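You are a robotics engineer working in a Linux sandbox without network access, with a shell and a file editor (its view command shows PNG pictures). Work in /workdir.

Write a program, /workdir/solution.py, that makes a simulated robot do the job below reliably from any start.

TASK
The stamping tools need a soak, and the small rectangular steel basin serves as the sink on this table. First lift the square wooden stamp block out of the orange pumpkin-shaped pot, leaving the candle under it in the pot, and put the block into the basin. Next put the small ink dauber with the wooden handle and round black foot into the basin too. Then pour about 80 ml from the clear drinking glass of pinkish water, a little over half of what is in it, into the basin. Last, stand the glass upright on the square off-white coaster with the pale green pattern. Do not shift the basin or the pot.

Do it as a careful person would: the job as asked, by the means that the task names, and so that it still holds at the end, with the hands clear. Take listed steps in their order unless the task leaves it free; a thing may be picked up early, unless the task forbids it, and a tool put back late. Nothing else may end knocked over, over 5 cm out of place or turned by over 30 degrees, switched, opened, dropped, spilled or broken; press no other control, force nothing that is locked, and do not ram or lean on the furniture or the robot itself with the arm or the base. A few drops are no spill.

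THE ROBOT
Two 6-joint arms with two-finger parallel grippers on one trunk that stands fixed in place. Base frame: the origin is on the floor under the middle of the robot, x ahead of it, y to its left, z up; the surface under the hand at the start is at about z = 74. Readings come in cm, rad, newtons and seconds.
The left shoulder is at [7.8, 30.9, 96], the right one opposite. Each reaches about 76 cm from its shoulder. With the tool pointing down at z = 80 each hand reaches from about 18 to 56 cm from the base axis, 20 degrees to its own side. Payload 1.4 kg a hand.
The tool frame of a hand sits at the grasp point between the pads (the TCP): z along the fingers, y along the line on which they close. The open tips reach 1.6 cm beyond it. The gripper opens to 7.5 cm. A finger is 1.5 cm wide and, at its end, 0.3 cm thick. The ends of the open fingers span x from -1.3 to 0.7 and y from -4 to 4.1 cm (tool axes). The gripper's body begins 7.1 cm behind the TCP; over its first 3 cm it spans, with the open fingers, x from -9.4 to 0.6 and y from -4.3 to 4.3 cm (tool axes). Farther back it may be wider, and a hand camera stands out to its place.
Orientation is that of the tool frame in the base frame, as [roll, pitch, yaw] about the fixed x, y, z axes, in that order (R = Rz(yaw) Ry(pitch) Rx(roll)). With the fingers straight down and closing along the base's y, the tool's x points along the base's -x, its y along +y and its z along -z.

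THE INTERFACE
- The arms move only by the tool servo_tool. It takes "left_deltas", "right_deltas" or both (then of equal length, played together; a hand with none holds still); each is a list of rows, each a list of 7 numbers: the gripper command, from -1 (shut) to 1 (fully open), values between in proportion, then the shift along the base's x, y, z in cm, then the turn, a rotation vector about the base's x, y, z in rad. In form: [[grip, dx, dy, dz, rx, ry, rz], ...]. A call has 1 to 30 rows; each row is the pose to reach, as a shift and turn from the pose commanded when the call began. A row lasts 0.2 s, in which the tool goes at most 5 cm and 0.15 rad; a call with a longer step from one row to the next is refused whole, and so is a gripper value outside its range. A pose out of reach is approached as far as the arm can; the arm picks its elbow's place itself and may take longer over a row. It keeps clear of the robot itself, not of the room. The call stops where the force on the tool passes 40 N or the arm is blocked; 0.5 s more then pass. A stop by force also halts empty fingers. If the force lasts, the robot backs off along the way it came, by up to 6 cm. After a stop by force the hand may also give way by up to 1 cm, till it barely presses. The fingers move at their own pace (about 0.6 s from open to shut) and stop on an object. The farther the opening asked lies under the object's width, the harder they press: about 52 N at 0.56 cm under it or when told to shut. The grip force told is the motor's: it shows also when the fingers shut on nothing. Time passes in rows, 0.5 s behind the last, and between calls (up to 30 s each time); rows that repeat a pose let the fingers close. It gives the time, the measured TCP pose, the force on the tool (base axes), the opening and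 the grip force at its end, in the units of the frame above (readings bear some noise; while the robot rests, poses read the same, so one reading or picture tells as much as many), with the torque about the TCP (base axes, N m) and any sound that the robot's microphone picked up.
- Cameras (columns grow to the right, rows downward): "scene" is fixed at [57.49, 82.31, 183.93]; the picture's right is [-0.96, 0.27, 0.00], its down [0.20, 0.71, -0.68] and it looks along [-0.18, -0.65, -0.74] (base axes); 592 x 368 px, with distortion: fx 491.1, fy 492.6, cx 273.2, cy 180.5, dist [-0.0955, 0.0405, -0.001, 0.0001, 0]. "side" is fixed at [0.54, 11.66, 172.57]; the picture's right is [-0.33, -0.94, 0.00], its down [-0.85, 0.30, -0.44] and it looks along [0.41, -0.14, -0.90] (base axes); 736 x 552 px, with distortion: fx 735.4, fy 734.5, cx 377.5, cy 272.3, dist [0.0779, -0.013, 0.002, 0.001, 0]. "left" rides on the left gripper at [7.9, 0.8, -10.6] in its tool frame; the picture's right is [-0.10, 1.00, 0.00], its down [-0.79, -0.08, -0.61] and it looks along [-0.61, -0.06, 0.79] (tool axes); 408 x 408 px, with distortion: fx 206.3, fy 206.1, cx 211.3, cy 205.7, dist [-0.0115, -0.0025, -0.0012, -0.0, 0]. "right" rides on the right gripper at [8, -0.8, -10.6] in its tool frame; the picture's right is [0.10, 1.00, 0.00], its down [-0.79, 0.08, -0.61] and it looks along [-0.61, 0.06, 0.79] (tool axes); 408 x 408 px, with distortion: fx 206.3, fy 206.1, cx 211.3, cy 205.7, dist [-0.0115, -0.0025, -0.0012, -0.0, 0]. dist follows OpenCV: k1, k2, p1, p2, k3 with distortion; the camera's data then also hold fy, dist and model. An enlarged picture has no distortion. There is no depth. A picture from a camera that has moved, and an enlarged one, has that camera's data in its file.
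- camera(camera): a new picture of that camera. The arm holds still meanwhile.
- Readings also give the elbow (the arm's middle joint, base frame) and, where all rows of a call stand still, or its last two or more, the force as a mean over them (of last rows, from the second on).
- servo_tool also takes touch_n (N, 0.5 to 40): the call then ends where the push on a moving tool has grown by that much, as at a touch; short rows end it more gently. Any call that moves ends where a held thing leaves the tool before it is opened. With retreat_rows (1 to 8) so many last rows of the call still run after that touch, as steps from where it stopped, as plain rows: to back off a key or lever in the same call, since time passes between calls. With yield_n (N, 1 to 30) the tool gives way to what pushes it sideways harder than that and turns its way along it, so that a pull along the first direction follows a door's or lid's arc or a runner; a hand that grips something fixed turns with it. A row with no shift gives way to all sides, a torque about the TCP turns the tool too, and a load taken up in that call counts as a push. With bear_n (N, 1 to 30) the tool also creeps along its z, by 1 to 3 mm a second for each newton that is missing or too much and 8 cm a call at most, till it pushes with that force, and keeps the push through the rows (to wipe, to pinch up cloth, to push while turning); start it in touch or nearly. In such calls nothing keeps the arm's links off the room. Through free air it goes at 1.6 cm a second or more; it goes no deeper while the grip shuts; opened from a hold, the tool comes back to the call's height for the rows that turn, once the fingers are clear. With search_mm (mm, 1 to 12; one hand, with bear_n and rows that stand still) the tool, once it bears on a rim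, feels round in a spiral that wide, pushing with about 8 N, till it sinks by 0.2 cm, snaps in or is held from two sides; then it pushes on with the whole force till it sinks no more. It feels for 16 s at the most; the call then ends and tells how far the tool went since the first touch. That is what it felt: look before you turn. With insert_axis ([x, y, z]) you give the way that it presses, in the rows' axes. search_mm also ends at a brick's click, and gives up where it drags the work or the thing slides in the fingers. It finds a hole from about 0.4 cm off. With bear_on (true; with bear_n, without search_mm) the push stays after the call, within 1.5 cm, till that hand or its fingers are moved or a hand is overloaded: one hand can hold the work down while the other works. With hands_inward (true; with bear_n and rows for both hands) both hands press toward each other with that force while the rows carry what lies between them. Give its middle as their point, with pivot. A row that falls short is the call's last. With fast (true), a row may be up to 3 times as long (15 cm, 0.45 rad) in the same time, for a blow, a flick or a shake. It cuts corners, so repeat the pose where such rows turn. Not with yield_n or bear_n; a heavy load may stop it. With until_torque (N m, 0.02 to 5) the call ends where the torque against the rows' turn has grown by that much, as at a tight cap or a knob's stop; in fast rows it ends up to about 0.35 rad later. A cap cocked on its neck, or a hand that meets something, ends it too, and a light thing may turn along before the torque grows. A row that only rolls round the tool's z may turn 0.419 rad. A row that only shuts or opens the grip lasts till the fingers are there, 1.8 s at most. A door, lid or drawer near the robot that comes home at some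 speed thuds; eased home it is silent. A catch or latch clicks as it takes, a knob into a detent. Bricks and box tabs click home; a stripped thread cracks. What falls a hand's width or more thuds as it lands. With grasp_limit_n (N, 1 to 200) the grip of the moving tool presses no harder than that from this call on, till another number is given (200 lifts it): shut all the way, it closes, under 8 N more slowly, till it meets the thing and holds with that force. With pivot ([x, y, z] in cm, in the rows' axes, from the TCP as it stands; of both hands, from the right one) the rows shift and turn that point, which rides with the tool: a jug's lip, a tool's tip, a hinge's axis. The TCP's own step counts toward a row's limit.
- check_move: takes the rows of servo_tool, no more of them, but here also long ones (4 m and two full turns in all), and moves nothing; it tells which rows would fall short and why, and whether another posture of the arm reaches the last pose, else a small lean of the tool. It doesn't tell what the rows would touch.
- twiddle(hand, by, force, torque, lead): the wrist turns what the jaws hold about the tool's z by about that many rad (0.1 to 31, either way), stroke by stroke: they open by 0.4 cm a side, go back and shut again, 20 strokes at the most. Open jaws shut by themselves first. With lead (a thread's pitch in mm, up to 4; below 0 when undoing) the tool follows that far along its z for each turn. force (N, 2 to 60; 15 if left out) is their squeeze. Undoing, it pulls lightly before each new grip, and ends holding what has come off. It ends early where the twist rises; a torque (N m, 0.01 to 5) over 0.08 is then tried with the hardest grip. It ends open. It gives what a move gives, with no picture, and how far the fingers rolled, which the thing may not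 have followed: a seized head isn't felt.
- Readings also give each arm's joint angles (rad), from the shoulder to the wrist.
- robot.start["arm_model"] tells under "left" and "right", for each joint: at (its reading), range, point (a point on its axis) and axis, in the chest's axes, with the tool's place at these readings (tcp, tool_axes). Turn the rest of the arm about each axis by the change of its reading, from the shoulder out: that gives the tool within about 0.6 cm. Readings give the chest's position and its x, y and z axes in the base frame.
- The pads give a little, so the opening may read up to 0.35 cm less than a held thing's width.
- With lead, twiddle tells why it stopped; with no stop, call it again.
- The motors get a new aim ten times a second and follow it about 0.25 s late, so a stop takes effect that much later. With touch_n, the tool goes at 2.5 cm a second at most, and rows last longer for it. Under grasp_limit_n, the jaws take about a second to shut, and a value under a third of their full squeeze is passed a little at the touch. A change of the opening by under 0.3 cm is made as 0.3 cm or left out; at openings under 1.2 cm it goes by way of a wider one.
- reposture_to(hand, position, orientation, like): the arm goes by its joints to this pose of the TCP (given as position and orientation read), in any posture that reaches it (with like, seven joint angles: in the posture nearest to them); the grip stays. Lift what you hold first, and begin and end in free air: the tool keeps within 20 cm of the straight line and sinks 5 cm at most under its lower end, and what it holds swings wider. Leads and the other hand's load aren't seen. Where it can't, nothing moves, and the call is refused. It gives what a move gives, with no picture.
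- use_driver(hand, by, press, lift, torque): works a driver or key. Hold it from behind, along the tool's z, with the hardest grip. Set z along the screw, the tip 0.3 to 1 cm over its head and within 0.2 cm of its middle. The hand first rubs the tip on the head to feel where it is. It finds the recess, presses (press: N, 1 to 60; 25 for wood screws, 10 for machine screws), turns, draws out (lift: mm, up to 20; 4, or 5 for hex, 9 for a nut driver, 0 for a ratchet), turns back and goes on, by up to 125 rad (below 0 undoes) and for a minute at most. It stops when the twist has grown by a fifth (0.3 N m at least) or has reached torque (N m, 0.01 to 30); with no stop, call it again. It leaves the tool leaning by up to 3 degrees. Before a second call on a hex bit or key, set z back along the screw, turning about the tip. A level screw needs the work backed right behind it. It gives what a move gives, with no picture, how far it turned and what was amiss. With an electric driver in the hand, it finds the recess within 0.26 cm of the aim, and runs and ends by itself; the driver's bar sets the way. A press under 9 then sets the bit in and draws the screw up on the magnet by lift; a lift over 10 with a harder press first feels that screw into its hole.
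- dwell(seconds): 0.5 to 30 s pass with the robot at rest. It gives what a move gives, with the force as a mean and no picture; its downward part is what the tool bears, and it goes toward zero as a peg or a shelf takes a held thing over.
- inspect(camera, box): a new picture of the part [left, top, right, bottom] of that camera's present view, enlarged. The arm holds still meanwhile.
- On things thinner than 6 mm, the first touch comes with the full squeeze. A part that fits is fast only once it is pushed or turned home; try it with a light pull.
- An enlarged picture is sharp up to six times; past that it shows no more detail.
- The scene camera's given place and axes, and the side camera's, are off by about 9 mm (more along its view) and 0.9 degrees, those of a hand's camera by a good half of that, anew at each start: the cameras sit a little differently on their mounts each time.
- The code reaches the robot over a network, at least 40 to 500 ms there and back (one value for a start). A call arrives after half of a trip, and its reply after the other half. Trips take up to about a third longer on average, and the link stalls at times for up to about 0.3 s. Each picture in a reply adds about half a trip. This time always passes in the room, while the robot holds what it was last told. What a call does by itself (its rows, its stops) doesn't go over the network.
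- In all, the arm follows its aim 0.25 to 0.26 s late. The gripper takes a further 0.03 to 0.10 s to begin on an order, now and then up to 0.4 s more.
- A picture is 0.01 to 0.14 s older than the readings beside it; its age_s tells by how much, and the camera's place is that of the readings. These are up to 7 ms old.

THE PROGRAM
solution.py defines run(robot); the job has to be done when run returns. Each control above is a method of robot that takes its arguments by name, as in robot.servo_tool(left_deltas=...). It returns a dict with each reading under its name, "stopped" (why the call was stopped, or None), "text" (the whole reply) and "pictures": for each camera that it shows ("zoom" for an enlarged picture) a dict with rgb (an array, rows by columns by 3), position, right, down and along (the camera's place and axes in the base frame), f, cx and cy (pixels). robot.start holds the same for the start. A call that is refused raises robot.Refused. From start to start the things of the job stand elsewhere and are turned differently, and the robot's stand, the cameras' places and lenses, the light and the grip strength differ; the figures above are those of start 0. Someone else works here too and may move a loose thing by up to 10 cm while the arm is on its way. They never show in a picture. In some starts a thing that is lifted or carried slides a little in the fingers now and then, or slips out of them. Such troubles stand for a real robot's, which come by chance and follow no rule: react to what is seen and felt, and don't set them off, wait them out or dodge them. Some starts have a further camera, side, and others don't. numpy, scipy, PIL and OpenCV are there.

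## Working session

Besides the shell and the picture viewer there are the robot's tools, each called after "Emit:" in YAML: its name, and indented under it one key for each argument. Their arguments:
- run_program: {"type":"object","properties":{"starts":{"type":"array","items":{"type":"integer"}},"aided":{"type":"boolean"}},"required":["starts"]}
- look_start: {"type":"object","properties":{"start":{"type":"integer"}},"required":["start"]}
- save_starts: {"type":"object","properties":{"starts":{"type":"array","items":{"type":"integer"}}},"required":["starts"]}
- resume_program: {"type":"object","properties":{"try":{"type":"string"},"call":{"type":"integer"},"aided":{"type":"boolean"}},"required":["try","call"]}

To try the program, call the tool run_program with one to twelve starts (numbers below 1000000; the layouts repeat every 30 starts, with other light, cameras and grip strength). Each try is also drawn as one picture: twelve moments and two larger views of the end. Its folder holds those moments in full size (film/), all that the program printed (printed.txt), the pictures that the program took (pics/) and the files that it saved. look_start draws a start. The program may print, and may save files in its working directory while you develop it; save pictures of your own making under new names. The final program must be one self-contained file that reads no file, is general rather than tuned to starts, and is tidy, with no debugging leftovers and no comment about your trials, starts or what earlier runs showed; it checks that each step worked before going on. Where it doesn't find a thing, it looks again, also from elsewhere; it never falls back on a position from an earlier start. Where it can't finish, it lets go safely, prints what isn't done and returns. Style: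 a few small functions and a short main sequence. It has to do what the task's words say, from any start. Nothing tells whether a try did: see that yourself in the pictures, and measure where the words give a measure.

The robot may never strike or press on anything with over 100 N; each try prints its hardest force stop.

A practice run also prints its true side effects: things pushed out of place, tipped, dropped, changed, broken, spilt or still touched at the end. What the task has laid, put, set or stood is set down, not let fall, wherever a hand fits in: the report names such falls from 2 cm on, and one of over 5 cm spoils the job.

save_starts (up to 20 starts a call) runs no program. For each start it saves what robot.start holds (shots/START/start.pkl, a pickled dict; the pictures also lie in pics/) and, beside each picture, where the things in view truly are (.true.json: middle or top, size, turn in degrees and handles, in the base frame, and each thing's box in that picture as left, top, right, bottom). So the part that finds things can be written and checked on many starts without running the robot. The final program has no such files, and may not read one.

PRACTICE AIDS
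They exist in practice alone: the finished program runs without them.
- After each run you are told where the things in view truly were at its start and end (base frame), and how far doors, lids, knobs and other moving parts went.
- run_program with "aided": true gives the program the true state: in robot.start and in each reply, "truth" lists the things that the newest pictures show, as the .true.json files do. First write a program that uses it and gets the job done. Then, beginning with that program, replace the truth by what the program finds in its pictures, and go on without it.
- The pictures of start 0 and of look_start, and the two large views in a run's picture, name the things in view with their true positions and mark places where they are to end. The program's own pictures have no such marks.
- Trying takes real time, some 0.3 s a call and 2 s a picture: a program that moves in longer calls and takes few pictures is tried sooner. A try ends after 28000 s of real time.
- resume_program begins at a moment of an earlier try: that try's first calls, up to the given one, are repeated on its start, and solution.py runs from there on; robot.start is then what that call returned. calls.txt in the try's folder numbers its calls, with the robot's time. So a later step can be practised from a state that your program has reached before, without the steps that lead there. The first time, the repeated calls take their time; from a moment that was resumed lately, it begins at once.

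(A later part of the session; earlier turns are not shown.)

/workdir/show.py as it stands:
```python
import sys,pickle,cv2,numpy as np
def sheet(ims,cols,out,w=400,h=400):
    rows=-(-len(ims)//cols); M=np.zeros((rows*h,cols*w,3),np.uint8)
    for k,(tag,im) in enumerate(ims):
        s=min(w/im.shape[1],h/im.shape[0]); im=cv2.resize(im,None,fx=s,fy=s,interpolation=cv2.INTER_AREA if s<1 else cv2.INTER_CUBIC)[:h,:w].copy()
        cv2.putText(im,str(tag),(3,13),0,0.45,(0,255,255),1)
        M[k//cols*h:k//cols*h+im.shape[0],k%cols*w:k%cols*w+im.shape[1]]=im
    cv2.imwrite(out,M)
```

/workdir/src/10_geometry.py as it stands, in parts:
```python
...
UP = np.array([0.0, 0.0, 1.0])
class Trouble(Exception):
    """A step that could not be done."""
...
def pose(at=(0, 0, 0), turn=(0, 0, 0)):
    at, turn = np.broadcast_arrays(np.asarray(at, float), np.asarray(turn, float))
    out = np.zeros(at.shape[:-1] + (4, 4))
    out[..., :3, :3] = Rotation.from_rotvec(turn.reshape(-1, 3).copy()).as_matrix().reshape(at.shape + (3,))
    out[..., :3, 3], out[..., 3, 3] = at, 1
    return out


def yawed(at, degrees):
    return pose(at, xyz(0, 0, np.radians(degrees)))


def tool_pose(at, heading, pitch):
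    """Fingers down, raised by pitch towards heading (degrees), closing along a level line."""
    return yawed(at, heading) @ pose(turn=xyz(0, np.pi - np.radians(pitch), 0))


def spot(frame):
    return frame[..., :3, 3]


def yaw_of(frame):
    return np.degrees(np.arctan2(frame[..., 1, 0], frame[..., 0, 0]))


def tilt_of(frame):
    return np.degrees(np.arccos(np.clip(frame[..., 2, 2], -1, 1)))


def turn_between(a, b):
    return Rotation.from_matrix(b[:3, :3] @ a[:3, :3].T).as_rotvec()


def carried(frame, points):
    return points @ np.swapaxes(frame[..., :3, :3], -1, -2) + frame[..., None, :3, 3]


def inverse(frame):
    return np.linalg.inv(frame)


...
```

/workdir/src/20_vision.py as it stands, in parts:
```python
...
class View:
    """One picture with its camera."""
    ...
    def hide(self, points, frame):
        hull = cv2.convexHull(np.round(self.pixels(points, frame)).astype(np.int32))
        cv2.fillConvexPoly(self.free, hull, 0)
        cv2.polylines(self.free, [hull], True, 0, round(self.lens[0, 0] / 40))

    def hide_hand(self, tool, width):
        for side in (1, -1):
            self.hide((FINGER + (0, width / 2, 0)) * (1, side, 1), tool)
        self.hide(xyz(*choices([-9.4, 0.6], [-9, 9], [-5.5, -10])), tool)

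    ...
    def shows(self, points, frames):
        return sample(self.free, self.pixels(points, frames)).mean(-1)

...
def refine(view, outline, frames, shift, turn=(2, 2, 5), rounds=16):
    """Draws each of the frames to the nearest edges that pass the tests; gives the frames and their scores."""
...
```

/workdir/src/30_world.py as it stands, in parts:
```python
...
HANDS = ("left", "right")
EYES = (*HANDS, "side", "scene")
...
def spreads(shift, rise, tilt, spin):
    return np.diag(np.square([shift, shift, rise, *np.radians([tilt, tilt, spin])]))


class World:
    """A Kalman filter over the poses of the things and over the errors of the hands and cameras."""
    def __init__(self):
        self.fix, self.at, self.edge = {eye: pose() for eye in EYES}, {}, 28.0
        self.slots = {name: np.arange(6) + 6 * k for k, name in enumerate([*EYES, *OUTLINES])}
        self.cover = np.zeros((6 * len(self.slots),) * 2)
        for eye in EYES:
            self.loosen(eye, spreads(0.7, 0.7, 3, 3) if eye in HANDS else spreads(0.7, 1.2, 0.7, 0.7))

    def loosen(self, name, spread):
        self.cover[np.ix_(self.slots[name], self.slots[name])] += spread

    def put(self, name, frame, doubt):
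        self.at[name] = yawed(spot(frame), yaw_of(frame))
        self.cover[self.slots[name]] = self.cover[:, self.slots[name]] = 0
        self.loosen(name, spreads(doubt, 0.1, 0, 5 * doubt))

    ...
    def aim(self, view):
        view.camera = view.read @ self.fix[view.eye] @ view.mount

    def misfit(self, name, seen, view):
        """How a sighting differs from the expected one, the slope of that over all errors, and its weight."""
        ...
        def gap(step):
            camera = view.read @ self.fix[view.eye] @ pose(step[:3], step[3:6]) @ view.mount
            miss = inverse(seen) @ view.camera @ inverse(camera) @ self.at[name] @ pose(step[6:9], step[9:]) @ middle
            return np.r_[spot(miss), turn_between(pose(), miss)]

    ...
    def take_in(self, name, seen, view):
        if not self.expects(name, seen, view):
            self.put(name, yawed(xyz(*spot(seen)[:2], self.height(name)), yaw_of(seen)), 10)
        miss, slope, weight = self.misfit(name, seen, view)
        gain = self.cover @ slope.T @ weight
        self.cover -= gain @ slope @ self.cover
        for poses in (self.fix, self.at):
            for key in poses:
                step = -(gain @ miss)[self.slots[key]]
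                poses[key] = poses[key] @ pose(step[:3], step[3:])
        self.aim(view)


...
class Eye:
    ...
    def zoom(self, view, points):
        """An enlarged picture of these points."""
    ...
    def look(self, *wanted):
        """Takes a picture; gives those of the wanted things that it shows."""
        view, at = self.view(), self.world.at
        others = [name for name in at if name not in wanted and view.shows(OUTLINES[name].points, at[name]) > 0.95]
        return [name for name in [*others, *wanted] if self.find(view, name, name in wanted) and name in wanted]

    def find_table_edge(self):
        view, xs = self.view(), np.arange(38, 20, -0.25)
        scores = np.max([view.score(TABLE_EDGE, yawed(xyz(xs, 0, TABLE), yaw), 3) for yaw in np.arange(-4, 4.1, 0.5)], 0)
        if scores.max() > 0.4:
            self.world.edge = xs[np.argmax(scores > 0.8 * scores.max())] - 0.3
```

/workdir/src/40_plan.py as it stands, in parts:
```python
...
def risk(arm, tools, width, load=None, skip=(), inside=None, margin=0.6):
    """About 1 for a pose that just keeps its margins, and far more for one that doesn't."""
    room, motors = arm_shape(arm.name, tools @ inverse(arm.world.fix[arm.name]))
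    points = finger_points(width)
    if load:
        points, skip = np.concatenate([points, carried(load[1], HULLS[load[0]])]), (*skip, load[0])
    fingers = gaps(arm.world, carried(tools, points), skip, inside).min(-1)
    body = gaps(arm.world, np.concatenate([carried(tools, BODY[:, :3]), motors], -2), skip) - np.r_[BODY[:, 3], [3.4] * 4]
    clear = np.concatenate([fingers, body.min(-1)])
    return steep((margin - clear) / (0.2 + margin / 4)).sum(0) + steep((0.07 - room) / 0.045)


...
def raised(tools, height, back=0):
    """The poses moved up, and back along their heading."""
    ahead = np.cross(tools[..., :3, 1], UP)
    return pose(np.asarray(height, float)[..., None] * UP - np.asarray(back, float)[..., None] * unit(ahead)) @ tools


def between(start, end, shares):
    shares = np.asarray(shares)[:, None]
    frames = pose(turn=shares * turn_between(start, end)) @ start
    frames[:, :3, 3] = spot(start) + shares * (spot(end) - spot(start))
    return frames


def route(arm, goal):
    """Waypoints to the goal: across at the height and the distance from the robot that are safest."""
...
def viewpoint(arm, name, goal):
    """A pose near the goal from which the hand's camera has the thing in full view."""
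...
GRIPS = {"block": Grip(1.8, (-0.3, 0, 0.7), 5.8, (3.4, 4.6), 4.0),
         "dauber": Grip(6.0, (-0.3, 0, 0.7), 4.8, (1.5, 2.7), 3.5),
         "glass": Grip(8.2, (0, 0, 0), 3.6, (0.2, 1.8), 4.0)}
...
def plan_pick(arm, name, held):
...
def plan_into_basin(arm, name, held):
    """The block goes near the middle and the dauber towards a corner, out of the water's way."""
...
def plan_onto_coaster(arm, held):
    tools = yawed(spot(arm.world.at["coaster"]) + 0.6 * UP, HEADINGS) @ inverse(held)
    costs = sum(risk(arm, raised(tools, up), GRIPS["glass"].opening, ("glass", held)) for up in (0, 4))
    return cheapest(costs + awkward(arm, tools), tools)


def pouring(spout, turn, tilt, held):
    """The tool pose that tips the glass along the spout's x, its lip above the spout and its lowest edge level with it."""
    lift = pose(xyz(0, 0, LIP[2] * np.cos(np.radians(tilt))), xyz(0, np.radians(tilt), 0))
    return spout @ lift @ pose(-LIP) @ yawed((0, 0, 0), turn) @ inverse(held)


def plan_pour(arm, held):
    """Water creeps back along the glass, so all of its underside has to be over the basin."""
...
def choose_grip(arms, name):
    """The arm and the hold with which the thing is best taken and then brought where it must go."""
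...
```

```bash
cd /workdir; cat dev.py; cat base.py; cat c1.py; cat solution.py | head -120
```

```text
import glob,json,pickle,sys,time
for f in sorted(glob.glob('/workdir/src/[0-8]*.py')): exec(compile(open(f).read(),f,'exec'))
from show import sheet
np.set_printoptions(precision=2,suppress=True,linewidth=200)
NAMES={'block':'flower rubber stamp','dauber':'ink dauber','basin':'cleaner tank','glass':'dye cup','coaster':'coaster blank','pot':'pumpkin bowl'}
def true_pose(T,n):
    t=T[NAMES[n]]; return yawed([t['centre'][0],t['centre'][1],t['foot_top_z'][0]],t['yaw'])
def draw(view,outline,frame,im=None,col=(0,0,255),k=1):
    if im is None: im=cv2.resize(view.rgb[...,::-1],None,fx=k,fy=k,interpolation=cv2.INTER_CUBIC).copy()
    on,out,w=view.trace(outline,frame[None])
    for u in (on[0][w[0]>0.5]+0.5)*k-0.5:
        if np.abs(u).max()<5000: cv2.circle(im,(int(u[0]*16),int(u[1]*16)),16,col,-1,cv2.LINE_AA,4)
    return im
def facing(view,at):
    d=spot(view.camera)-at; return yawed(at,np.degrees(np.arctan2(d[...,1],d[...,0])))
def read_pose(o,h):
    F=pose(o[h+'_position']); F[:3,:3]=Rotation.from_euler('xyz',o[h+'_orientation']).as_matrix(); return F
def start_truth(s):
    T={}
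    for f in glob.glob(f'/workdir/shots/{s}/pics/*.true.json'):
        for t in json.load(open(f))['things']: T[t['name']]=t
    return T
import numpy as np, cv2, pickle
from scipy.spatial.transform import Rotation as Rot
def proj(p,X):
    X=np.asarray(X,float)
    c=(X-p['position'])@np.array([p['right'],p['down'],p['along']]).T
    x,y=c[...,0]/c[...,2],c[...,1]/c[...,2]
    if 'dist' in p:
        k1,k2,p1,p2,k3=p['dist']; r=x*x+y*y; g=1+k1*r+k2*r*r
        x,y=x*g+2*p1*x*y+p2*(r+2*x*x),y*g+p1*(r+2*y*y)+2*p2*x*y
    return np.stack([p['cx']+p['f']*x,p['cy']+p.get('fy',p['f'])*y],-1)
DOWN=np.diag([-1.,1,-1])
def ori(az,pitch):
    return Rot.from_euler('yz',[-pitch,az],degrees=True).as_matrix()@DOWN
class Arm:
    def __init__(s,robot,hand):
        s.robot=robot;s.hand=hand;s.o=robot.start;s.grip=1.0
    @property
    def p(s): return np.array(s.o[s.hand+'_position'])
    @property
    def R(s): return Rot.from_euler('xyz',s.o[s.hand+'_orientation']).as_matrix()
    def rows(s,rows,**kw):
        s.o=s.robot.servo_tool(**{s.hand+'_deltas':[[float(x) for x in r] for r in rows]},**kw)
        if s.o['stopped']: print('stopped',s.o['stopped'])
        return s.o
    def go(s,p,R=None,grip=None,step=3.0,turn=0.1,fix=1,**kw):
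        if grip is not None: s.grip=grip
        R=s.R if R is None else R
        for k in range(1+fix):
            d=np.array(p)-s.p; w=Rot.from_matrix(R@s.R.T).as_rotvec()
            if k and np.linalg.norm(d)<0.15 and np.linalg.norm(w)<0.01: break
            n=int(min(30,max(1,np.ceil(np.linalg.norm(d)/step),np.ceil(np.linalg.norm(w)/turn))))
            s.rows([[s.grip,*(d*t),*(w*t)] for t in np.arange(1,n+1)/n],**kw)
            if s.o['stopped']: break
        return s.o
    def set(s,g,n=4,**kw):
        s.grip=g; return s.rows([[g,0,0,0,0,0,0]]*n,**kw)
    def state(s,tag=''):
        h=s.hand;o=s.o
        print(tag,'t',o['clock'],'p',o[h+'_position'],'o',o[h+'_orientation'],'w',o[h+'_width'],o[h+'_grasp_force'],'F',o[h+'_ft_force'],'q',o[h+'_joint angles'])
def zoom(robot,cam,pic,X,r):
    uv=proj(pic,X); d=np.linalg.norm(np.array(X)-pic['position']); k=pic['f']*r/d
    h,w=pic['rgb'].shape[:2]
    return robot.inspect(camera=cam,box=[int(v) for v in np.clip([uv[0]-k,uv[1]-k,uv[0]+k,uv[1]+k],0,[w,h,w,h])])['pictures']['zoom']
def truth(o): return {t['name']:t for t in o['truth']}
from dev import *
from types import SimpleNamespace as NS
from multiprocessing import Pool
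def hp(t):
    a=np.cross(t[:3,1],UP); return 'h%4.0f p%3.0f'%(np.degrees(np.arctan2(a[1],a[0])),np.degrees(np.arccos(-t[2,2])))
def one(s):
    T=start_truth(s); W=World(); W.edge=T['pumpkin bowl']['centre'][0]-13.7
    for n in NAMES: W.put(n,true_pose(T,n),0.1)
    arms=[NS(name=h,world=W) for h in HANDS[::-1]]; o=f'{s:2d}'; t0=time.time()
    for n in ('block','dauber'):
        arm,held=choose_grip(arms,n); c1,t1=plan_pick(arm,n,held); c2,t2=plan_into_basin(arm,n,held)
        W.put(n,t2@held,0.1); l=spot(inverse(W.at['basin'])@W.at[n])
        o+=f' |{n[0]} {arm.name[0]} {c1:4.1f} {hp(t1)} {c2:4.1f} {hp(t2)[:5]} {l[0]:4.1f} {l[1]:2.0f}'
    arm,held=choose_grip(arms,'glass'); c1,t1=plan_pick(arm,'glass',held); c2,sp,turn=plan_pour(arm,held); c3,t3=plan_onto_coaster(arm,held)
    o+=f' |g {arm.name[0]} {c1:4.1f} {hp(t1)} {c2:4.1f} d{yaw_of(sp):4.0f} t{turn:4.0f} z{sp[2,3]:.1f} {c3:4.1f} {hp(t3)[:5]} {time.time()-t0:.0f}s'
    return o
if __name__=='__main__':
    for o in Pool(2).imap(one,range(30)): print(o,flush=True)
import numpy as np, cv2, pickle
from scipy.spatial.transform import Rotation as Rot
def proj(p,X):
    X=np.asarray(X,float)
    c=(X-p['position'])@np.array([p['right'],p['down'],p['along']]).T
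    x,y=c[...,0]/c[...,2],c[...,1]/c[...,2]
    if 'dist' in p:
        k1,k2,p1,p2,k3=p['dist']; r=x*x+y*y; g=1+k1*r+k2*r*r
        x,y=x*g+2*p1*x*y+p2*(r+2*x*x),y*g+p1*(r+2*y*y)+2*p2*x*y
    return np.stack([p['cx']+p['f']*x,p['cy']+p.get('fy',p['f'])*y],-1)
DOWN=np.diag([-1.,1,-1])
def ori(az,pitch):
    return Rot.from_euler('yz',[-pitch,az],degrees=True).as_matrix()@DOWN
class Arm:
    def __init__(s,robot,hand):
        s.robot=robot;s.hand=hand;s.o=robot.start;s.grip=1.0
    @property
    def p(s): return np.array(s.o[s.hand+'_position'])
    @property
    def R(s): return Rot.from_euler('xyz',s.o[s.hand+'_orientation']).as_matrix()
    def rows(s,rows,**kw):
        s.o=s.robot.servo_tool(**{s.hand+'_deltas':[[float(x) for x in r] for r in rows]},**kw)
        if s.o['stopped']: print('stopped',s.o['stopped'])
        return s.o
    def go(s,p,R=None,grip=None,step=3.0,turn=0.1,fix=1,**kw):
        if grip is not None: s.grip=grip
        R=s.R if R is None else R
        for k in range(1+fix):
            d=np.array(p)-s.p; w=Rot.from_matrix(R@s.R.T).as_rotvec()
            if k and np.linalg.norm(d)<0.15 and np.linalg.norm(w)<0.01: break
            n=int(min(30,max(1,np.ceil(np.linalg.norm(d)/step),np.ceil(np.linalg.norm(w)/turn))))
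            s.rows([[s.grip,*(d*t),*(w*t)] for t in np.arange(1,n+1)/n],**kw)
            if s.o['stopped']: break
        return s.o
    def set(s,g,n=4,**kw):
        s.grip=g; return s.rows([[g,0,0,0,0,0,0]]*n,**kw)
    def state(s,tag=''):
        h=s.hand;o=s.o
        print(tag,'t',o['clock'],'p',o[h+'_position'],'o',o[h+'_orientation'],'w',o[h+'_width'],o[h+'_grasp_force'],'F',o[h+'_ft_force'],'q',o[h+'_joint angles'])
def zoom(robot,cam,pic,X,r):
    uv=proj(pic,X); d=np.linalg.norm(np.array(X)-pic['position']); k=pic['f']*r/d
    h,w=pic['rgb'].shape[:2]
    return robot.inspect(camera=cam,box=[int(v) for v in np.clip([uv[0]-k,uv[1]-k,uv[0]+k,uv[1]+k],0,[w,h,w,h])])['pictures']['zoom']
def truth(o): return {t['name']:t for t in o['truth']}
def run(robot):
    s=robot.start; T=truth(s); log=[]
    r=Arm(robot,'right'); l=Arm(robot,'left')
    def shot(a,tag,zs=()):
        p=robot.camera(camera=a.hand)['pictures'][a.hand]
        log.append((tag,a.hand,p,dict(a.o)))
        for n,rad in zs: log.append((tag+n,a.hand,zoom(robot,a.hand,p,T[n]['centre'],rad),dict(a.o)))
    log.append(('start','right',s['pictures']['right'],s))
    l.go([24,40,104],ori(10,10),step=4.5,fix=0)
    r.go([31,-11,110],ori(8,15),step=4.5,fix=0); shot(r,'A',[('cleaner tank',15)])
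    r.go([39,-14,108],ori(0,28),step=4.5,fix=0); shot(r,'B')
    r.go([24,-40,104],ori(-10,10),step=4.5,fix=0)
    l.go([33,16,108],ori(-15,18),step=4.5,fix=0); shot(l,'L',[('cleaner tank',15),('flower rubber stamp',10)])
    for _,_,_,o in log: o.pop('pictures',None) if o is not s else None
    pickle.dump((T,log),open('log.pkl','wb'))
```

View /workdir/start0/pics/000_side.png

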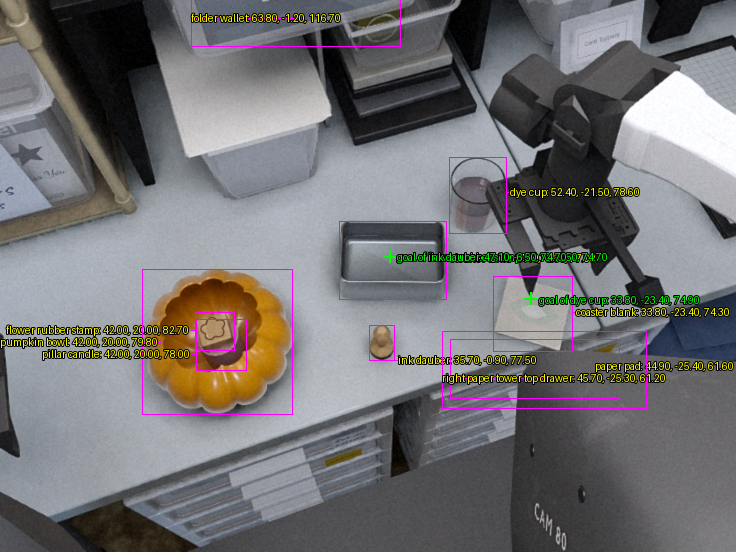

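```bash
cd /workdir; ls runs runs/006_start1 runs/006_start1/pics | head -80; cat runs/006_start1/calls.txt | head -70; cat runs/006_start1/printed.txt | cut -c1-220 | head -40; cat show.py
```

```text
runs:
003_start11
004_start1
005_start1
006_start1
007_start10
007_start13
007_start2
007_start20
007_start23
007_start29
007_start4
007_start8

runs/006_start1:
calls.txt
film
film.png
log.pkl
pics
printed.txt
solution.py

runs/006_start1/pics:
000_left.json
000_left.png
000_right.json
000_right.png
000_scene.json
000_scene.png
000_side.json
000_side.png
004_right.json
004_right.png
008_right.json
008_right.png
009_zoom.json
009_zoom.png
013_right.json
013_right.png
016_right.json
016_right.png
017_zoom.json
017_zoom.png
024_right.json
024_right.png
029_right.json
029_right.png
034_right.json
034_right.png
039_right.json
039_right.png
044_right.json
044_right.png
045_zoom.json
045_zoom.png
051_right.json
051_right.png
052_zoom.json
052_zoom.png
058_right.json
058_right.png
063_right.json
063_right.png
064_zoom.json
064_zoom.png
070_right.json
070_right.png
075_right.json
075_right.png
076_zoom.json
076_zoom.png
1 2.3 s servo_tool
2 3.7 s servo_tool
3 4.7 s servo_tool
4 5.0 s camera
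5 6.9 s servo_tool
6 7.9 s servo_tool
7 8.2 s camera
8 8.7 s inspect
9 10.1 s dwell
10 12.3 s servo_tool
11 12.6 s camera
12 14.5 s servo_tool
13 16.3 s servo_tool
14 16.6 s camera
15 17.0 s inspect
16 18.5 s dwell
17 20.9 s servo_tool
18 24.8 s servo_tool
19 25.8 s servo_tool
20 26.1 s camera
21 28.3 s servo_tool
22 29.8 s servo_tool
23 32.6 s dwell
24 32.9 s camera
25 35.0 s servo_tool
26 36.0 s servo_tool
27 38.8 s dwell
28 39.1 s camera
29 40.7 s servo_tool
30 41.7 s servo_tool
31 44.5 s dwell
32 44.8 s camera
33 46.1 s servo_tool
34 47.1 s servo_tool
35 49.9 s dwell
36 50.2 s camera
37 50.6 s inspect
38 52.0 s dwell
39 53.4 s servo_tool
40 54.3 s servo_tool
41 57.1 s dwell
42 57.4 s camera
43 57.9 s inspect
44 59.3 s dwell
45 60.5 s servo_tool
46 61.5 s servo_tool
47 64.2 s dwell
48 64.5 s camera
49 65.9 s servo_tool
50 66.9 s servo_tool
51 69.7 s dwell
52 69.9 s camera
53 70.3 s inspect
54 71.8 s dwell
55 73.8 s servo_tool
56 75.0 s servo_tool
57 77.7 s dwell
58 78.0 s camera
59 81.9 s servo_tool
60 83.1 s servo_tool
61 85.9 s dwell
62 86.3 s camera
63 86.7 s inspect
64 88.2 s dwell
above t 4.7 p [51.29, -29.58, 87.18] o [3.138, 0.609, -2.965] w 3.8 0.1 F [-6.0, 0.7, -0.9] q [-0.016, 0.408, 0.0, 1.845, 0.288, 1.459, -0.159]
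    glass ([50.6, -25.8, 78.6], 0, -131.0, [8.0, 7.8, 9.2])
down t 7.9 p [51.32, -29.5, 82.14] o [-3.134, 0.611, -2.965] w 3.8 0.1 F [-4.2, -0.3, 2.6] q [-0.01, 0.504, 0.0, 1.929, 0.105, 1.47, -0.155]
    glass ([50.6, -25.8, 78.6], 0, -131.0, [8.0, 7.8, 9.2])
shut t 12.3 p [51.32, -29.51, 82.15] o [-3.141, 0.612, -2.968] w 0.61 50.9 F [-0.4, -1.1, 2.8] q [-0.014, 0.504, 0.0, 1.929, 0.103, 1.464, -0.154]
    glass ([50.6, -26.0, 78.6], 0, -129.0, [8.0, 7.8, 9.2])
lift t 16.3 p [50.93, -29.78, 84.61] o [-3.129, 0.581, -2.964] w 0.61 50.6 F [0.8, 0.2, -6.1] q [-0.014, 0.456, 0.0, 1.878, 0.234, 1.478, -0.161]
    glass ([50.0, -26.4, 80.8], 2, -129.0, [8.0, 7.8, 9.2])
over t 25.8 p [56.24, -7.03, 92.48] o [3.141, 0.626, -2.435] w 0.61 51.4 F [-1.0, -0.7, -2.3] q [0.394, 0.747, 0.0, 1.094, 0.698, 1.389, -0.255]
    glass ([54.0, -5.2, 88.6], 1, -99.0, [8.0, 7.8, 9.2])
[ 0.51  0.66  1.27  0.53 -0.17 -0.36 44.87]
th20 t 29.8 p [55.83, -7.11, 92.28] o [-2.728, 0.563, -2.201] w 0.61 50.8 F [0.3, -0.8, -4.4] q [0.508, 0.665, 0.0, 1.285, 0.524, 1.731, -0.368]
    glass ([54.3, -6.2, 87.3], 21, -99.0, [8.0, 7.8, 9.2])
[ 0.63  0.63  1.43  0.32 -0.51 -0.5  42.81]
th40 t 36.0 p [55.29, -6.17, 93.62] o [-2.34, 0.452, -2.007] w 0.61 50.7 F [3.6, 1.9, -4.3] q [0.634, 0.627, 0.0, 1.429, 0.311, 2.077, -0.517]
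    glass ([55.0, -6.4, 88.0], 41, -103.0, [8.0, 7.8, 9.2])
[ 0.69  0.64  1.51  0.16 -0.68 -0.6  41.61]
th50 t 41.7 p [54.71, -5.65, 93.85] o [-2.161, 0.382, -1.943] w 0.61 51.0 F [-3.2, -2.6, -5.0] q [0.693, 0.63, 0.0, 1.518, 0.147, 2.246, -0.614]
    glass ([55.2, -6.4, 88.2], 52, -108.0, [8.0, 7.8, 9.2])
[ 0.72  0.66  1.55  0.07 -0.75 -0.67 41.  ]
th55 t 47.1 p [54.33, -5.27, 93.11] o [-2.093, 0.333, -1.921] w 0.61 50.9 F [-4.4, -4.6, -2.4] q [0.721, 0.656, 0.0, 1.553, 0.063, 2.323, -0.667]
    glass ([55.1, -6.3, 87.5], 57, -110.0, [8.0, 7.8, 9.2])
[ 7.500e-01  6.800e-01  1.590e+00 -4.000e-02 -8.300e-01 -7.400e-01
  4.039e+01]
th60 t 54.3 p [54.06, -4.83, 92.89] o [-2.004, 0.286, -1.897] w 0.61 51.3 F [-1.0, -1.8, -1.0] q [0.75, 0.682, 0.0, 1.59, -0.056, 2.409, -0.747]
    glass ([55.3, -6.1, 87.4], 62, -114.0, [8.0, 7.8, 9.2])
[ 0.78  0.71  1.62 -0.16 -0.9  -0.82 39.79]
th65 t 61.5 p [53.7, -4.35, 92.69] o [-1.931, 0.248, -1.876] w 0.61 50.8 F [0.3, 0.1, -0.4] q [0.775, 0.707, 0.0, 1.627, -0.18, 2.475, -0.829]
    glass ([55.3, -5.9, 87.3], 67, -117.0, [8.0, 7.8, 9.2])
[ 0.8   0.74  1.65 -0.31 -0.97 -0.93 39.24]
th70 t 66.9 p [53.36, -3.91, 92.22] o [-1.855, 0.194, -1.858] w 0.61 50.9 F [2.0, 0.8, -1.1] q [0.798, 0.747, 0.0, 1.656, -0.325, 2.539, -0.937]
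    glass ([55.3, -5.7, 86.9], 72, -120.0, [8.0, 7.8, 9.2])
[ 0.69  0.64  1.51  0.16 -0.68 -0.6  41.61]
th50 t 75.0 p [54.62, -5.58, 93.46] o [-2.182, 0.382, -1.965] w 0.61 50.8 F [3.5, 4.8, -4.7] q [0.693, 0.644, 0.0, 1.494, 0.185, 2.248, -0.585]
    glass ([54.9, -6.1, 87.8], 51, -108.0, [8.0, 7.8, 9.2])
[ 0.4   0.75  1.16  0.64  0.17 -0.25 46.31]
th0 t 83.1 p [56.2, -7.16, 91.01] o [3.132, 0.616, -2.464] w 0.61 51.0 F [3.4, 2.2, -0.6] q [0.394, 0.754, 0.0, 1.134, 0.656, 1.4, -0.234]
    glass ([53.8, -5.0, 87.1], 0, -100.0, [8.0, 7.8, 9.2])
import sys,pickle,cv2,numpy as np
def sheet(ims,cols,out,w=400,h=400):
    rows=-(-len(ims)//cols); M=np.zeros((rows*h,cols*w,3),np.uint8)
    for k,(tag,im) in enumerate(ims):
        s=min(w/im.shape[1],h/im.shape[0]); im=cv2.resize(im,None,fx=s,fy=s,interpolation=cv2.INTER_AREA if s<1 else cv2.INTER_CUBIC)[:h,:w].copy()
        cv2.putText(im,str(tag),(3,13),0,0.45,(0,255,255),1)
        M[k//cols*h:k//cols*h+im.shape[0],k%cols*w:k%cols*w+im.shape[1]]=im
    cv2.imwrite(out,M)
```

```bash
cd /workdir; python - <<'E'
import re
p='src/10_geometry.py'; s=open(p).read()
s=s.replace('''def tilt_of(frame):''','''def heading_of(tool):
    return np.degrees(np.arctan2(-tool[..., 0, 1], tool[..., 1, 1]))


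def tilt_of(frame):''')
s=s.replace('''def carried(frame, points):''','''def nudged(frames, step):
    """The poses shifted and turned on the spot by the six numbers of the step, in the base's axes."""
    return pose(spot(frames) + step[:3], step[3:]) @ pose(-spot(frames)) @ frames


def carried(frame, points):''')
open(p,'w').write(s)
p='src/30_world.py'; s=open(p).read()
s=s.replace("{eye: pose() for eye in EYES}","{eye: np.zeros(6) for eye in EYES}")
s=s.replace("view.camera = view.read @ self.fix[view.eye] @ view.mount","view.camera = nudged(view.read, self.fix[view.eye]) @ view.mount")
s=s.replace("camera = view.read @ self.fix[view.eye] @ pose(step[:3], step[3:6]) @ view.mount","camera = nudged(view.read, self.fix[view.eye] + step[:6]) @ view.mount")
s=s.replace("self.at[name] @ pose(step[6:9], step[9:]) @ middle","nudged(self.at[name], step[6:]) @ middle")
s=s.replace('''        for poses in (self.fix, self.at):
            for key in poses:
                step = -(gain @ miss)[self.slots[key]]
                poses[key] = poses[key] @ pose(step[:3], step[3:])
''','''        steps = {key: -(gain @ miss)[slot] for key, slot in self.slots.items()}
        self.fix = {eye: fix + steps[eye] for eye, fix in self.fix.items()}
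        self.at = {key: nudged(frame, steps[key]) for key, frame in self.at.items()}
''')
s=s.replace('''        view, at = self.view(), self.world.at
        others = [name for name in at if name not in wanted and view.shows(OUTLINES[name].points, at[name]) > 0.95]
''','''        view = self.view()
        others = [name for name, frame in self.world.at.items()
                  if name not in wanted and view.shows(OUTLINES[name].points, frame) > 0.95]
''')
open(p,'w').write(s)
p='src/40_plan.py'; s=open(p).read()
s=s.replace("tools @ inverse(arm.world.fix[arm.name])","nudged(tools, -arm.world.fix[arm.name])")
s=s.replace('''    shares = np.asarray(shares)[:, None]
    frames = pose(turn=shares * turn_between(start, end)) @ start
    frames[:, :3, 3] = spot(start) + shares * (spot(end) - spot(start))
''','''    """Poses on the straight way, whose heading swings by way of straight ahead."""
    swing = heading_of(end) - heading_of(start)
    rest = turn_between(yawed((0, 0, 0), swing) @ start, end)
    frames = yawed((0, 0, 0), (shares - 1) * swing) @ pose(turn=np.outer(shares - 1, rest)) @ end
    frames[:, :3, 3] = spot(start) + np.outer(shares, spot(end) - spot(start))
''')
open(p,'w').write(s)
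E
cat > src/50_arm.py <<'E'
# ---------------------------------------------------------------- moving

OPEN = 7.5
PARK = {"left": tool_pose((24, 40, 104), 10, 10), "right": tool_pose((24, -40, 104), -10, 10)}


def distance(a, b):
    """How far two poses are apart, in cm and in degrees."""
    return np.linalg.norm(spot(a) - spot(b)), np.degrees(np.linalg.norm(turn_between(a, b)))


class Arm(Eye):
    """An arm with the camera on its hand. Its poses are those of the true fingers, as far as they are known."""

    def __init__(self, robot, world, name):
        super().__init__(robot, world, name)
        self.reply, self.opening, self.load = robot.start, OPEN, None
        view = View(robot.start["pictures"][name])
        (fingers,), (score,) = refine(view, OPEN_FINGERS, self.read[None], 0.6, (0, 0, 0), 25)
        self.told = inverse(self.read) @ view.camera
        self.mount = inverse(fingers) @ view.camera if score > 0.4 else self.told

    @property
    def read(self):
        return pose(self.reply[f"{self.name}_position"], Rotation.from_euler("xyz", self.reply[f"{self.name}_orientation"]).as_rotvec())

    @property
    def tool(self):
        return nudged(self.read, self.world.fix[self.name])

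    @property
    def width(self):
        return self.reply[f"{self.name}_width"]

    def mask(self, view):
        tool = view.camera @ inverse(self.mount)
        view.hide_hand(tool, self.width)
        if self.load:
            view.hide(HULLS[self.load[0]], tool @ self.load[1])

    def blank_view(self):
        """What the camera has in view, in the tool's frame."""
        view = View(self.robot.start["pictures"][self.name])
        view.camera = self.mount
        self.mask(view)
        return view

    def follow(self, poses, **options):
        """Runs through the poses, one to a row; tells why it was stopped, if it was."""
        start, before = self.tool, self.read
        for part in np.array_split(poses, -(-len(poses) // 30)):
            rows = [[2 * self.opening / OPEN - 1, *(spot(row) - spot(start)), *turn_between(start, row)] for row in part]
            self.reply = self.robot.servo_tool(**{f"{self.name}_deltas": np.array(rows).tolist()}, **options)
            start = part[-1]
            if self.reply["stopped"]:
                break
        change = np.hypot(*np.divide(distance(before, self.read), (20, 50)))
        self.world.loosen(self.name, spreads(0.4, 0.4, 1, 1) * change ** 2)
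        return self.reply["stopped"]

    def glide(self, *goals, pace=1.0, **options):
        """Goes straight from goal to goal, starting and stopping gently."""
        legs = []
        for start, end in zip([self.tool, *goals], goals):
            swing = abs(heading_of(end) - heading_of(start))
            count = int(max(*np.divide(distance(start, end), (3, 4.5)), swing / 4.5) / pace) + 1
            shares = np.arange(1, count + 1) / count
            legs.append(between(start, end, shares ** 2 * (3 - 2 * shares)))
        return self.follow(np.concatenate(legs), **options)

    def move(self, *goals, within=0.6, **options):
        """Glides, and then makes up for what the soft joints fall short."""
        for goals in (goals, goals[-1:], goals[-1:]):
            if self.glide(*goals, **options):
                raise Trouble(f"the {self.name} arm was stopped: {self.reply['stopped']}")
            if max(np.divide(distance(self.tool, goals[-1]), (1, 5))) < within:
                break

    def travel(self, goal, within=1.0):
        if max(distance(self.tool, goal)) > 4:
            self.move(*route(self, goal), within=within, pace=0.6 if self.load else 1.0)
        else:
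            self.move(goal, within=within)

    def grip(self, opening, force=200):
        self.opening = opening
        self.follow(np.array([self.tool] * 2), grasp_limit_n=force)
E
cat > src/60_steps.py <<'E'
# ---------------------------------------------------------------- the job

LOOKOUTS = [("right", tool_pose((31, -12, 105), 8, 18)), ("right", tool_pose((37, -16, 106), 0, 28)),
            ("left", tool_pose((32, 14, 106), -12, 20)), ("right", tool_pose((30, -20, 98), 0, 10))]


def take_over(arms, arm):
    for other in arms:
        if other is not arm and max(distance(other.tool, PARK[other.name])) > 12:
            other.travel(PARK[other.name], 3)


def survey(arms, names):
    missing = list(names)
    for hand, place in LOOKOUTS:
        arm = arms[HANDS.index(hand)]
        take_over(arms, arm)
        arm.travel(place, 3)
        for name in arm.look(*missing):
            missing.remove(name)
        if not missing:
            return
    raise Trouble(f"not found: {', '.join(missing)}")


def approach(arm, name, plan, hover):
    """Brings the hand over the planned pose, looking twice on the way; gives that pose as last corrected."""
    world = arm.world
    for _ in range(4):
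        planned, goal = world.at[name], plan()
        for near in (False, True):
            now = world.at[name] @ inverse(planned) @ goal
            arm.travel(raised(now, hover) if near else viewpoint(arm, name, now), 0.4 if near else 1.5)
            seen = arm.look(name)
            if not seen and not near:
                raise Trouble(f"the {name} is not in sight")
            if max(np.divide(distance(planned, world.at[name]), (2, 8))) > 1:
                break
        else:
            return world.at[name] @ inverse(planned) @ goal
    raise Trouble(f"the {name} keeps moving")


def pick_up(arms, name):
    arm, held = choose_grip(arms, name)
    grip, world = GRIPS[name], arm.world
    take_over(arms, arm)
    goal = approach(arm, name, lambda: plan_pick(arm, name, held)[1], grip.hover)
    arm.opening = grip.opening
    arm.move(raised(goal, grip.hover), within=0.15)
    arm.move(goal, within=0.15, pace=0.3)
    arm.grip(0, 60 if name == "glass" else 30)
    if not grip.widths[0] < arm.width < grip.widths[1]:
        raise Trouble(f"the {name} is not in the fingers")
    arm.load = name, inverse(arm.tool) @ world.at.pop(name)
    arm.move(raised(arm.tool, 7), pace=0.4, within=2)
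    arm.zoom(arm.view(), carried(arm.tool @ held, HULLS[name]))
    return arm


def set_down(arm, goal, hover):
    name, held = arm.load
    arm.move(raised(goal, hover), within=0.2)
    arm.move(raised(goal, 1.0), within=0.2, pace=0.4)
    arm.glide(raised(goal, -1.0), pace=0.1, touch_n=8)
    arm.view()
    arm.world.put(name, arm.tool @ held, 0.3)
    arm.grip(GRIPS[name].opening if name == "glass" else arm.width + 1.0)
    arm.load = None
    arm.move(raised(arm.tool, hover), pace=0.4, within=2)


def into_basin(arms, name):
    arm = pick_up(arms, name)
    set_down(arm, approach(arm, "basin", lambda: plan_into_basin(arm, *arm.load)[1], 7.5), 7.5)
    arm.opening = OPEN
    arm.move(raised(arm.tool, 1), within=2)
    arm.look(name)


def pour(arm):
    held, plan = arm.load[1], []

    def start():
        plan[:] = plan_pour(arm, held)[1:]
        return pouring(*plan, 0, held)

    goal = approach(arm, "basin", start, 0)
    spout, turn = goal @ inverse(pouring(*plan, 0, held)) @ plan[0], plan[1]
    arm.move(goal, within=0.2)
    arm.zoom(arm.view(), carried(arm.tool @ held, HULLS["glass"]))
    arm.follow(pouring(spout, turn, np.linspace(0, 40, 12)[1:], held))
    arm.move(pouring(spout, turn, 40, held), within=0.3)
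    arm.zoom(arm.view(), carried(arm.tool @ held, HULLS["glass"]))
    arm.follow(pouring(spout, turn, np.r_[np.linspace(40, 65, 21)[1:], [65] * 10], held))
    arm.zoom(arm.view(), carried(arm.tool @ held, HULLS["glass"]))
    arm.follow(pouring(spout, turn, np.linspace(65, 0, 26)[1:], held))
    arm.robot.dwell(seconds=3)
    arm.zoom(arm.view(), carried(arm.tool @ held, HULLS["glass"]))


def run(robot):
    world = World()
    arms = [Arm(robot, world, hand) for hand in HANDS]
    try:
        survey(arms, ["basin", "pot", "dauber", "glass", "coaster"])
        arms[1].find_table_edge()
        world.put("block", pose(7.5 * UP) @ world.at["pot"], 8)
        survey(arms, ["block"])
        into_basin(arms, "block")
        into_basin(arms, "dauber")
        arm = pick_up(arms, "glass")
        pour(arm)
        set_down(arm, approach(arm, "coaster", lambda: plan_onto_coaster(arm, arm.load[1])[1], 4), 4)
        arm.travel(viewpoint(arm, "glass", arm.tool))
        arm.look("glass")
        take_over(arms, None)
    except Trouble as trouble:
        print("Not done:", trouble)
E
cat > src/90_dev.py <<'E'
# DEV APPENDIX
import pickle, sys, time, traceback
np.set_printoptions(precision=2, suppress=True, linewidth=220)
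NAMES = {'block': 'flower rubber stamp', 'dauber': 'ink dauber', 'basin': 'cleaner tank', 'glass': 'dye cup', 'coaster': 'coaster blank', 'pot': 'pumpkin bowl'}
LOG, STATE = [], dict(truth={}, n=0, clock=0)


def _hp(t):
    return '(%5.1f %5.1f %5.1f h%4.0f p%3.0f)' % (*spot(t), heading_of(t), np.degrees(np.arccos(np.clip(-t[2, 2], -1, 1))))


def _fr(t):
    return '(%5.1f %5.1f %5.1f y%4.0f t%3.0f)' % (*spot(t), yaw_of(t), tilt_of(t))


def _true(n):
    t = STATE['truth'].get(NAMES[n])
    return '' if t is None else 'true(%5.1f %5.1f %5.1f y%4.0f t%3.0f)' % (*t['centre'][:2], t['foot_top_z'][0], t['yaw'], t.get('tilt', 0))


class Proxy:
    def __init__(self, robot):
        self.r, self.start, self.Refused = robot, robot.start, robot.Refused

    def __getattr__(self, name):
        def call(**kw):
            o = getattr(self.r, name)(**kw)
            STATE['n'] += 1
            STATE['clock'] = o.get('clock', STATE['clock'])
            if 'truth' in o: STATE['truth'] = {t['name']: t for t in o['truth']}
            if name == 'servo_tool' and (o['stopped'] or 'reach' in o['text'] or 'sound' in o['text'] or 'heard' in o['text']):
                print('   !!', STATE['n'], o['stopped'], '|', ' '.join(l for l in o['text'].split('\n') if not l.startswith(('left_', 'right_', 'chest', 'clock')))[:300])
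            return o
        return call


def _wrap(owner, name, after=None, before=None):
    old = getattr(owner, name) if owner is not None else globals()[name]

    def new(*a, **k):
        if before: before(*a, **k)
        r = old(*a, **k)
        if after: after(r, *a, **k)
        return r
    if owner is None: globals()[name] = new
    else: setattr(owner, name, new)


def _view_of(view, eye, picture):
    view.entry = dict(n=STATE['n'], eye=eye.name, picture=picture, camera=view.camera, mount=eye.mount, told=eye.told, at=dict(eye.world.at),
                      load=getattr(eye, 'load', None), width=getattr(eye, 'width', None), truth=STATE['truth'], view=view, found=[], step=STATE.get('step'))
    LOG.append(view.entry)


def _search(r, view, name, area, height, *a):
    view.entry['found'].append((name, r[0], r[1], view.camera))
    print('     %d %s %s %-7s %.2f %s %s' % (view.entry['n'], view.eye[0], 'Z' if view.lens[0, 0] > 210 else ' ', name, r[1], _fr(r[0]), _true(name)))


def _take(world, name, seen, view):
    if name in world.at:
        miss, _, w = world.misfit(name, seen, view)
        print('        take %s chi %.1f miss %s' % (name, miss @ w @ miss, miss[:3]))


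def _follow(r, arm, poses, **k):
    print('  %d t%.0f %s %2d %s -> %s d%s w%.2f F%s fix%s %s' % (STATE['n'], STATE['clock'], arm.name[0], len(poses), _hp(poses[-1]), _hp(arm.tool), spot(arm.tool) - spot(poses[-1]), arm.width,
          np.round(arm.reply[arm.name + '_ft_force']), np.round(arm.world.fix[arm.name] * [1, 1, 1, 57.3, 57.3, 57.3], 1), k or ''))


def _step(name):
    def before(*a, **k):
        STATE['step'] = name + ' ' + ' '.join(x for x in a if isinstance(x, str))
        print('==', STATE['step'], 'cpu %.0f' % time.process_time())
    return before


_wrap(Eye, 'view_of', _view_of)
_wrap(None, 'search', _search)
_wrap(World, 'take_in', before=_take)
_wrap(Arm, 'follow', _follow)
for _n in ('survey', 'approach', 'pick_up', 'set_down', 'pour'): _wrap(None, _n, before=_step(_n))
_run = run


def run(robot):
    STATE['truth'] = {t['name']: t for t in robot.start.get('truth', [])}
    try:
        _run(Proxy(robot))
    except Exception:
        traceback.print_exc(file=sys.stdout)
    for e in LOG:
        e['white'] = e.pop('view').white
    pickle.dump(LOG, open('log.pkl', 'wb'))
    print('\n' * 30 + 'end clock %.0f cpu %.0f' % (STATE['clock'], time.process_time()))
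E
cat > build.sh <<'E'
#!/bin/bash
# usage: build.sh [dev]
cd /workdir
python - "$1" <<'P'
import glob,sys
fs=sorted(glob.glob('src/[0-8]*.py'))+(['src/90_dev.py'] if sys.argv[1]=='dev' else [])
s='\n\n\n'.join(open(f).read().strip('\n') for f in fs)+'\n'
compile(s,'solution.py','exec'); open('solution.py','w').write(s); print(len(s.split('\n')),'lines')
P
E
chmod +x build.sh; ./build.sh dev; python - <<'E'
from dev import *
a=tool_pose((30,0,90),100,20); b=tool_pose((40,5,95),-100,50)
f=between(a,b,np.linspace(0,1,5)); print(heading_of(f),np.degrees(np.arccos(-f[:,2,2])),np.abs(f[0]-a).max(),np.abs(f[-1]-b).max())
E
```

```text
1041 lines
[ 100.   50.   -0.  -50. -100.] [20.  27.5 35.  42.5 50. ] 5.551115123125783e-16 0.0
```

Emit:
run_program:
  starts: [1]
  aided: true

```text
start 1: the program ran to its end; ended at 111 s after 62 calls; force stops 0; side effects: none; picture: runs/008_start1/film.png
truly, at the start (base frame, cm): flower rubber stamp middle [42.0, 20.0, 82.7], turned 0.0 degrees; cleaner tank middle [50.0, 0.0, 77.0], turned 0.0 degrees; ink dauber middle [49.0, -8.6, 77.5], turned -46.0 degrees; dye cup middle [50.6, -25.8, 78.6], turned -131.0 degrees; coaster blank middle [38.7, -23.2, 74.3], turned -86.0 degrees; pumpkin bowl middle [42.0, 20.0, 79.8], turned 0.0 degrees; pillar candle middle [42.0, 20.0, 78.0], turned 0.0 degrees; stamp set middle [64.8, -27.4, 119.1], turned -90.0 degrees; folder wallet middle [63.8, -1.2, 116.7], turned -90.0 degrees; right paper tower top drawer middle [45.7, -25.3, 61.2], slid to 0.0 (shut 0.0, open 27.0)
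truly, at the end (base frame, cm): flower rubber stamp middle [46.9, 1.1, 76.2], turned -6.0 degrees; cleaner tank middle [50.0, 0.0, 77.0], turned 0.0 degrees; ink dauber middle [49.0, -8.6, 77.5], turned -46.0 degrees; dye cup middle [50.6, -25.8, 78.6], turned -131.0 degrees; coaster blank middle [38.7, -23.2, 74.3], turned -86.0 degrees; note block middle [67.8, 7.0, 81.1], turned -90.0 degrees; pumpkin bowl middle [42.0, 20.0, 79.8], turned 0.0 degrees; pillar candle middle [42.0, 19.9, 78.0], turned 1.0 degrees; right paper tower top drawer middle [45.7, -25.3, 61.2], slid to 0.0 (shut 0.0, open 27.0); ribbon spool middle [73.0, 6.5, 76.0], turned -90.0 degrees; folder wallet middle [63.8, -1.2, 116.7], turned -90.0 degrees; ribbon box lid middle [80.8, 6.5, 90.1], turned -90.0 degrees; tape runner middle [83.5, -17.0, 88.8], turned -90.0 degrees; ribbon box middle [80.8, 6.5, 82.2], turned -90.0 degrees; magnetic platform middle [82.5, -19.0, 75.1], turned -90.0 degrees; left paper tower top drawer middle [45.8, 19.3, 60.2], slid to 0.0 (shut 0.0, open 27.0)
truly, parts that move: right paper tower top drawer slides from 0 (shut) to 270 (open) mm: 0 at the start, 0 to 0 on the way, 0 at the end; left paper tower top drawer slides from 0 (shut) to 270 (open) mm: 0 at the start, 0 to 0 on the way, 0 at the end; left paper tower fifth drawer slides from 0 (shut) to 270 (open) mm: 0 at the start, 0 to 0 on the way, 0 at the end
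h  -0 p 20) d[ 0.14 -0.19  1.05] w3.94 F[ 2. -1.  1.] fix[ 0.1  0.7 -0.2  1.6  0.5 -5.2] 
  50 t87 l  1 ( 46.7   0.6  77.8 h  -0 p 20) -> ( 46.5   0.7  77.5 h  -0 p 19) d[-0.23  0.1  -0.29] w3.94 F[-0. -0. -1.] fix[ 0.1  0.7 -0.2  1.6  0.5 -5.2] 
  51 t88 l  1 ( 46.7   0.6  77.8 h  -0 p 20) -> ( 46.8   0.5  77.8 h  -0 p 20) d[ 0.04 -0.03 -0.04] w3.94 F[-3.  3. -1.] fix[ 0.1  0.7 -0.2  1.6  0.5 -5.2] 
  52 t90 l  7 ( 46.7   0.6  75.8 h  -0 p 20) -> ( 47.0   0.3  76.3 h  -0 p 20) d[ 0.3  -0.24  0.5 ] w3.94 F[-1.  1.  1.] fix[ 0.1  0.7 -0.2  1.6  0.5 -5.2] {'touch_n': 8}
  54 t92 l  2 ( 47.0   0.3  76.3 h  -0 p 20) -> ( 47.0   0.2  76.3 h   0 p 20) d[ 0.01 -0.1  -0.04] w4.93 F[ 1. -1.  2.] fix[ 0.1  0.7 -0.2  1.6  0.5 -5.2] {'grasp_limit_n': 200}
  55 t94 l  7 ( 47.0   0.2  83.8 h   0 p 20) -> ( 46.4   0.8  82.0 h  -0 p 19) d[-0.62  0.59 -1.77] w4.93 F[-0.  0. -2.] fix[ 0.1  0.7 -0.2  1.6  0.5 -5.2] 
  56 t95 l  1 ( 46.4   0.8  83.0 h  -0 p 19) -> ( 46.5   0.8  83.1 h  -0 p 19) d[ 0.07 -0.05  0.07] w7.51 F[-0.  0. -2.] fix[ 0.1  0.7 -0.2  1.6  0.5 -5.2] 
     57 l   dauber  0.66 ( 49.6  -8.9  73.6 y 143 t  1) true( 49.0  -8.6  74.0 y -46 t  0)
        take dauber chi 2.4 miss [ 0.17 -0.7   0.35]
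     57 l   block   0.66 ( 47.5   1.5  74.6 y  -6 t  3) true( 46.9   1.1  74.8 y  -6 t  3)
     58 l Z block   0.72 ( 47.4   1.5  74.7 y  -7 t  3) true( 46.9   1.1  74.8 y  -6 t  3)
        take block chi 10.4 miss [ 1.27  0.35 -0.55]
== pick_up dauber cpu 22
  59 t105 l 20 ( 24.0  40.0 104.0 h  10 p 10) -> ( 24.2  39.7 104.9 h  11 p 11) d[ 0.2  -0.27  0.94] w7.51 F[-0. -2. -2.] fix[ 0.1 -0.2 -0.3  1.5  0.5 -4.1] 
== approach dauber cpu 25
  60 t110 r 19 ( 46.5  -8.2  88.4 h  60 p 35) -> ( 46.6  -8.5  88.6 h  61 p 32) d[ 0.13 -0.29  0.21] w7.51 F[-5. -2. -1.] fix[-0.3 -1.  -0.6 -3.6  1.8  1.7] 
     61 r   basin   0.50 ( 49.5  -0.4  73.8 y  -1 t  2) true( 50.0   0.0  74.0 y   0 t  0)
        take basin chi 0.8 miss [ 0.78 -0.18  0.18]
     61 r   block   0.55 ( 47.4   1.9  74.3 y  -5 t  1) true( 46.9   1.1  74.8 y  -6 t  3)
     61 r   dauber  0.26 ( 47.0 -12.9  75.4 y-122 t  1) true( 49.0  -8.6  74.0 y -46 t  0)
     61 r   dauber  0.26 ( 47.0 -12.9  75.4 y-122 t  1) true( 49.0  -8.6  74.0 y -46 t  0)
     61 r   dauber  0.28 ( 50.2  17.5  74.7 y-102 t  0) true( 49.0  -8.6  74.0 y -46 t  0)
     62 r Z dauber  0.24 ( 49.6  19.7  73.8 y-101 t  1) true( 49.0  -8.6  74.0 y -46 t  0)
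Not done: the dauber is not in sight






























end clock 110 cpu 26
```

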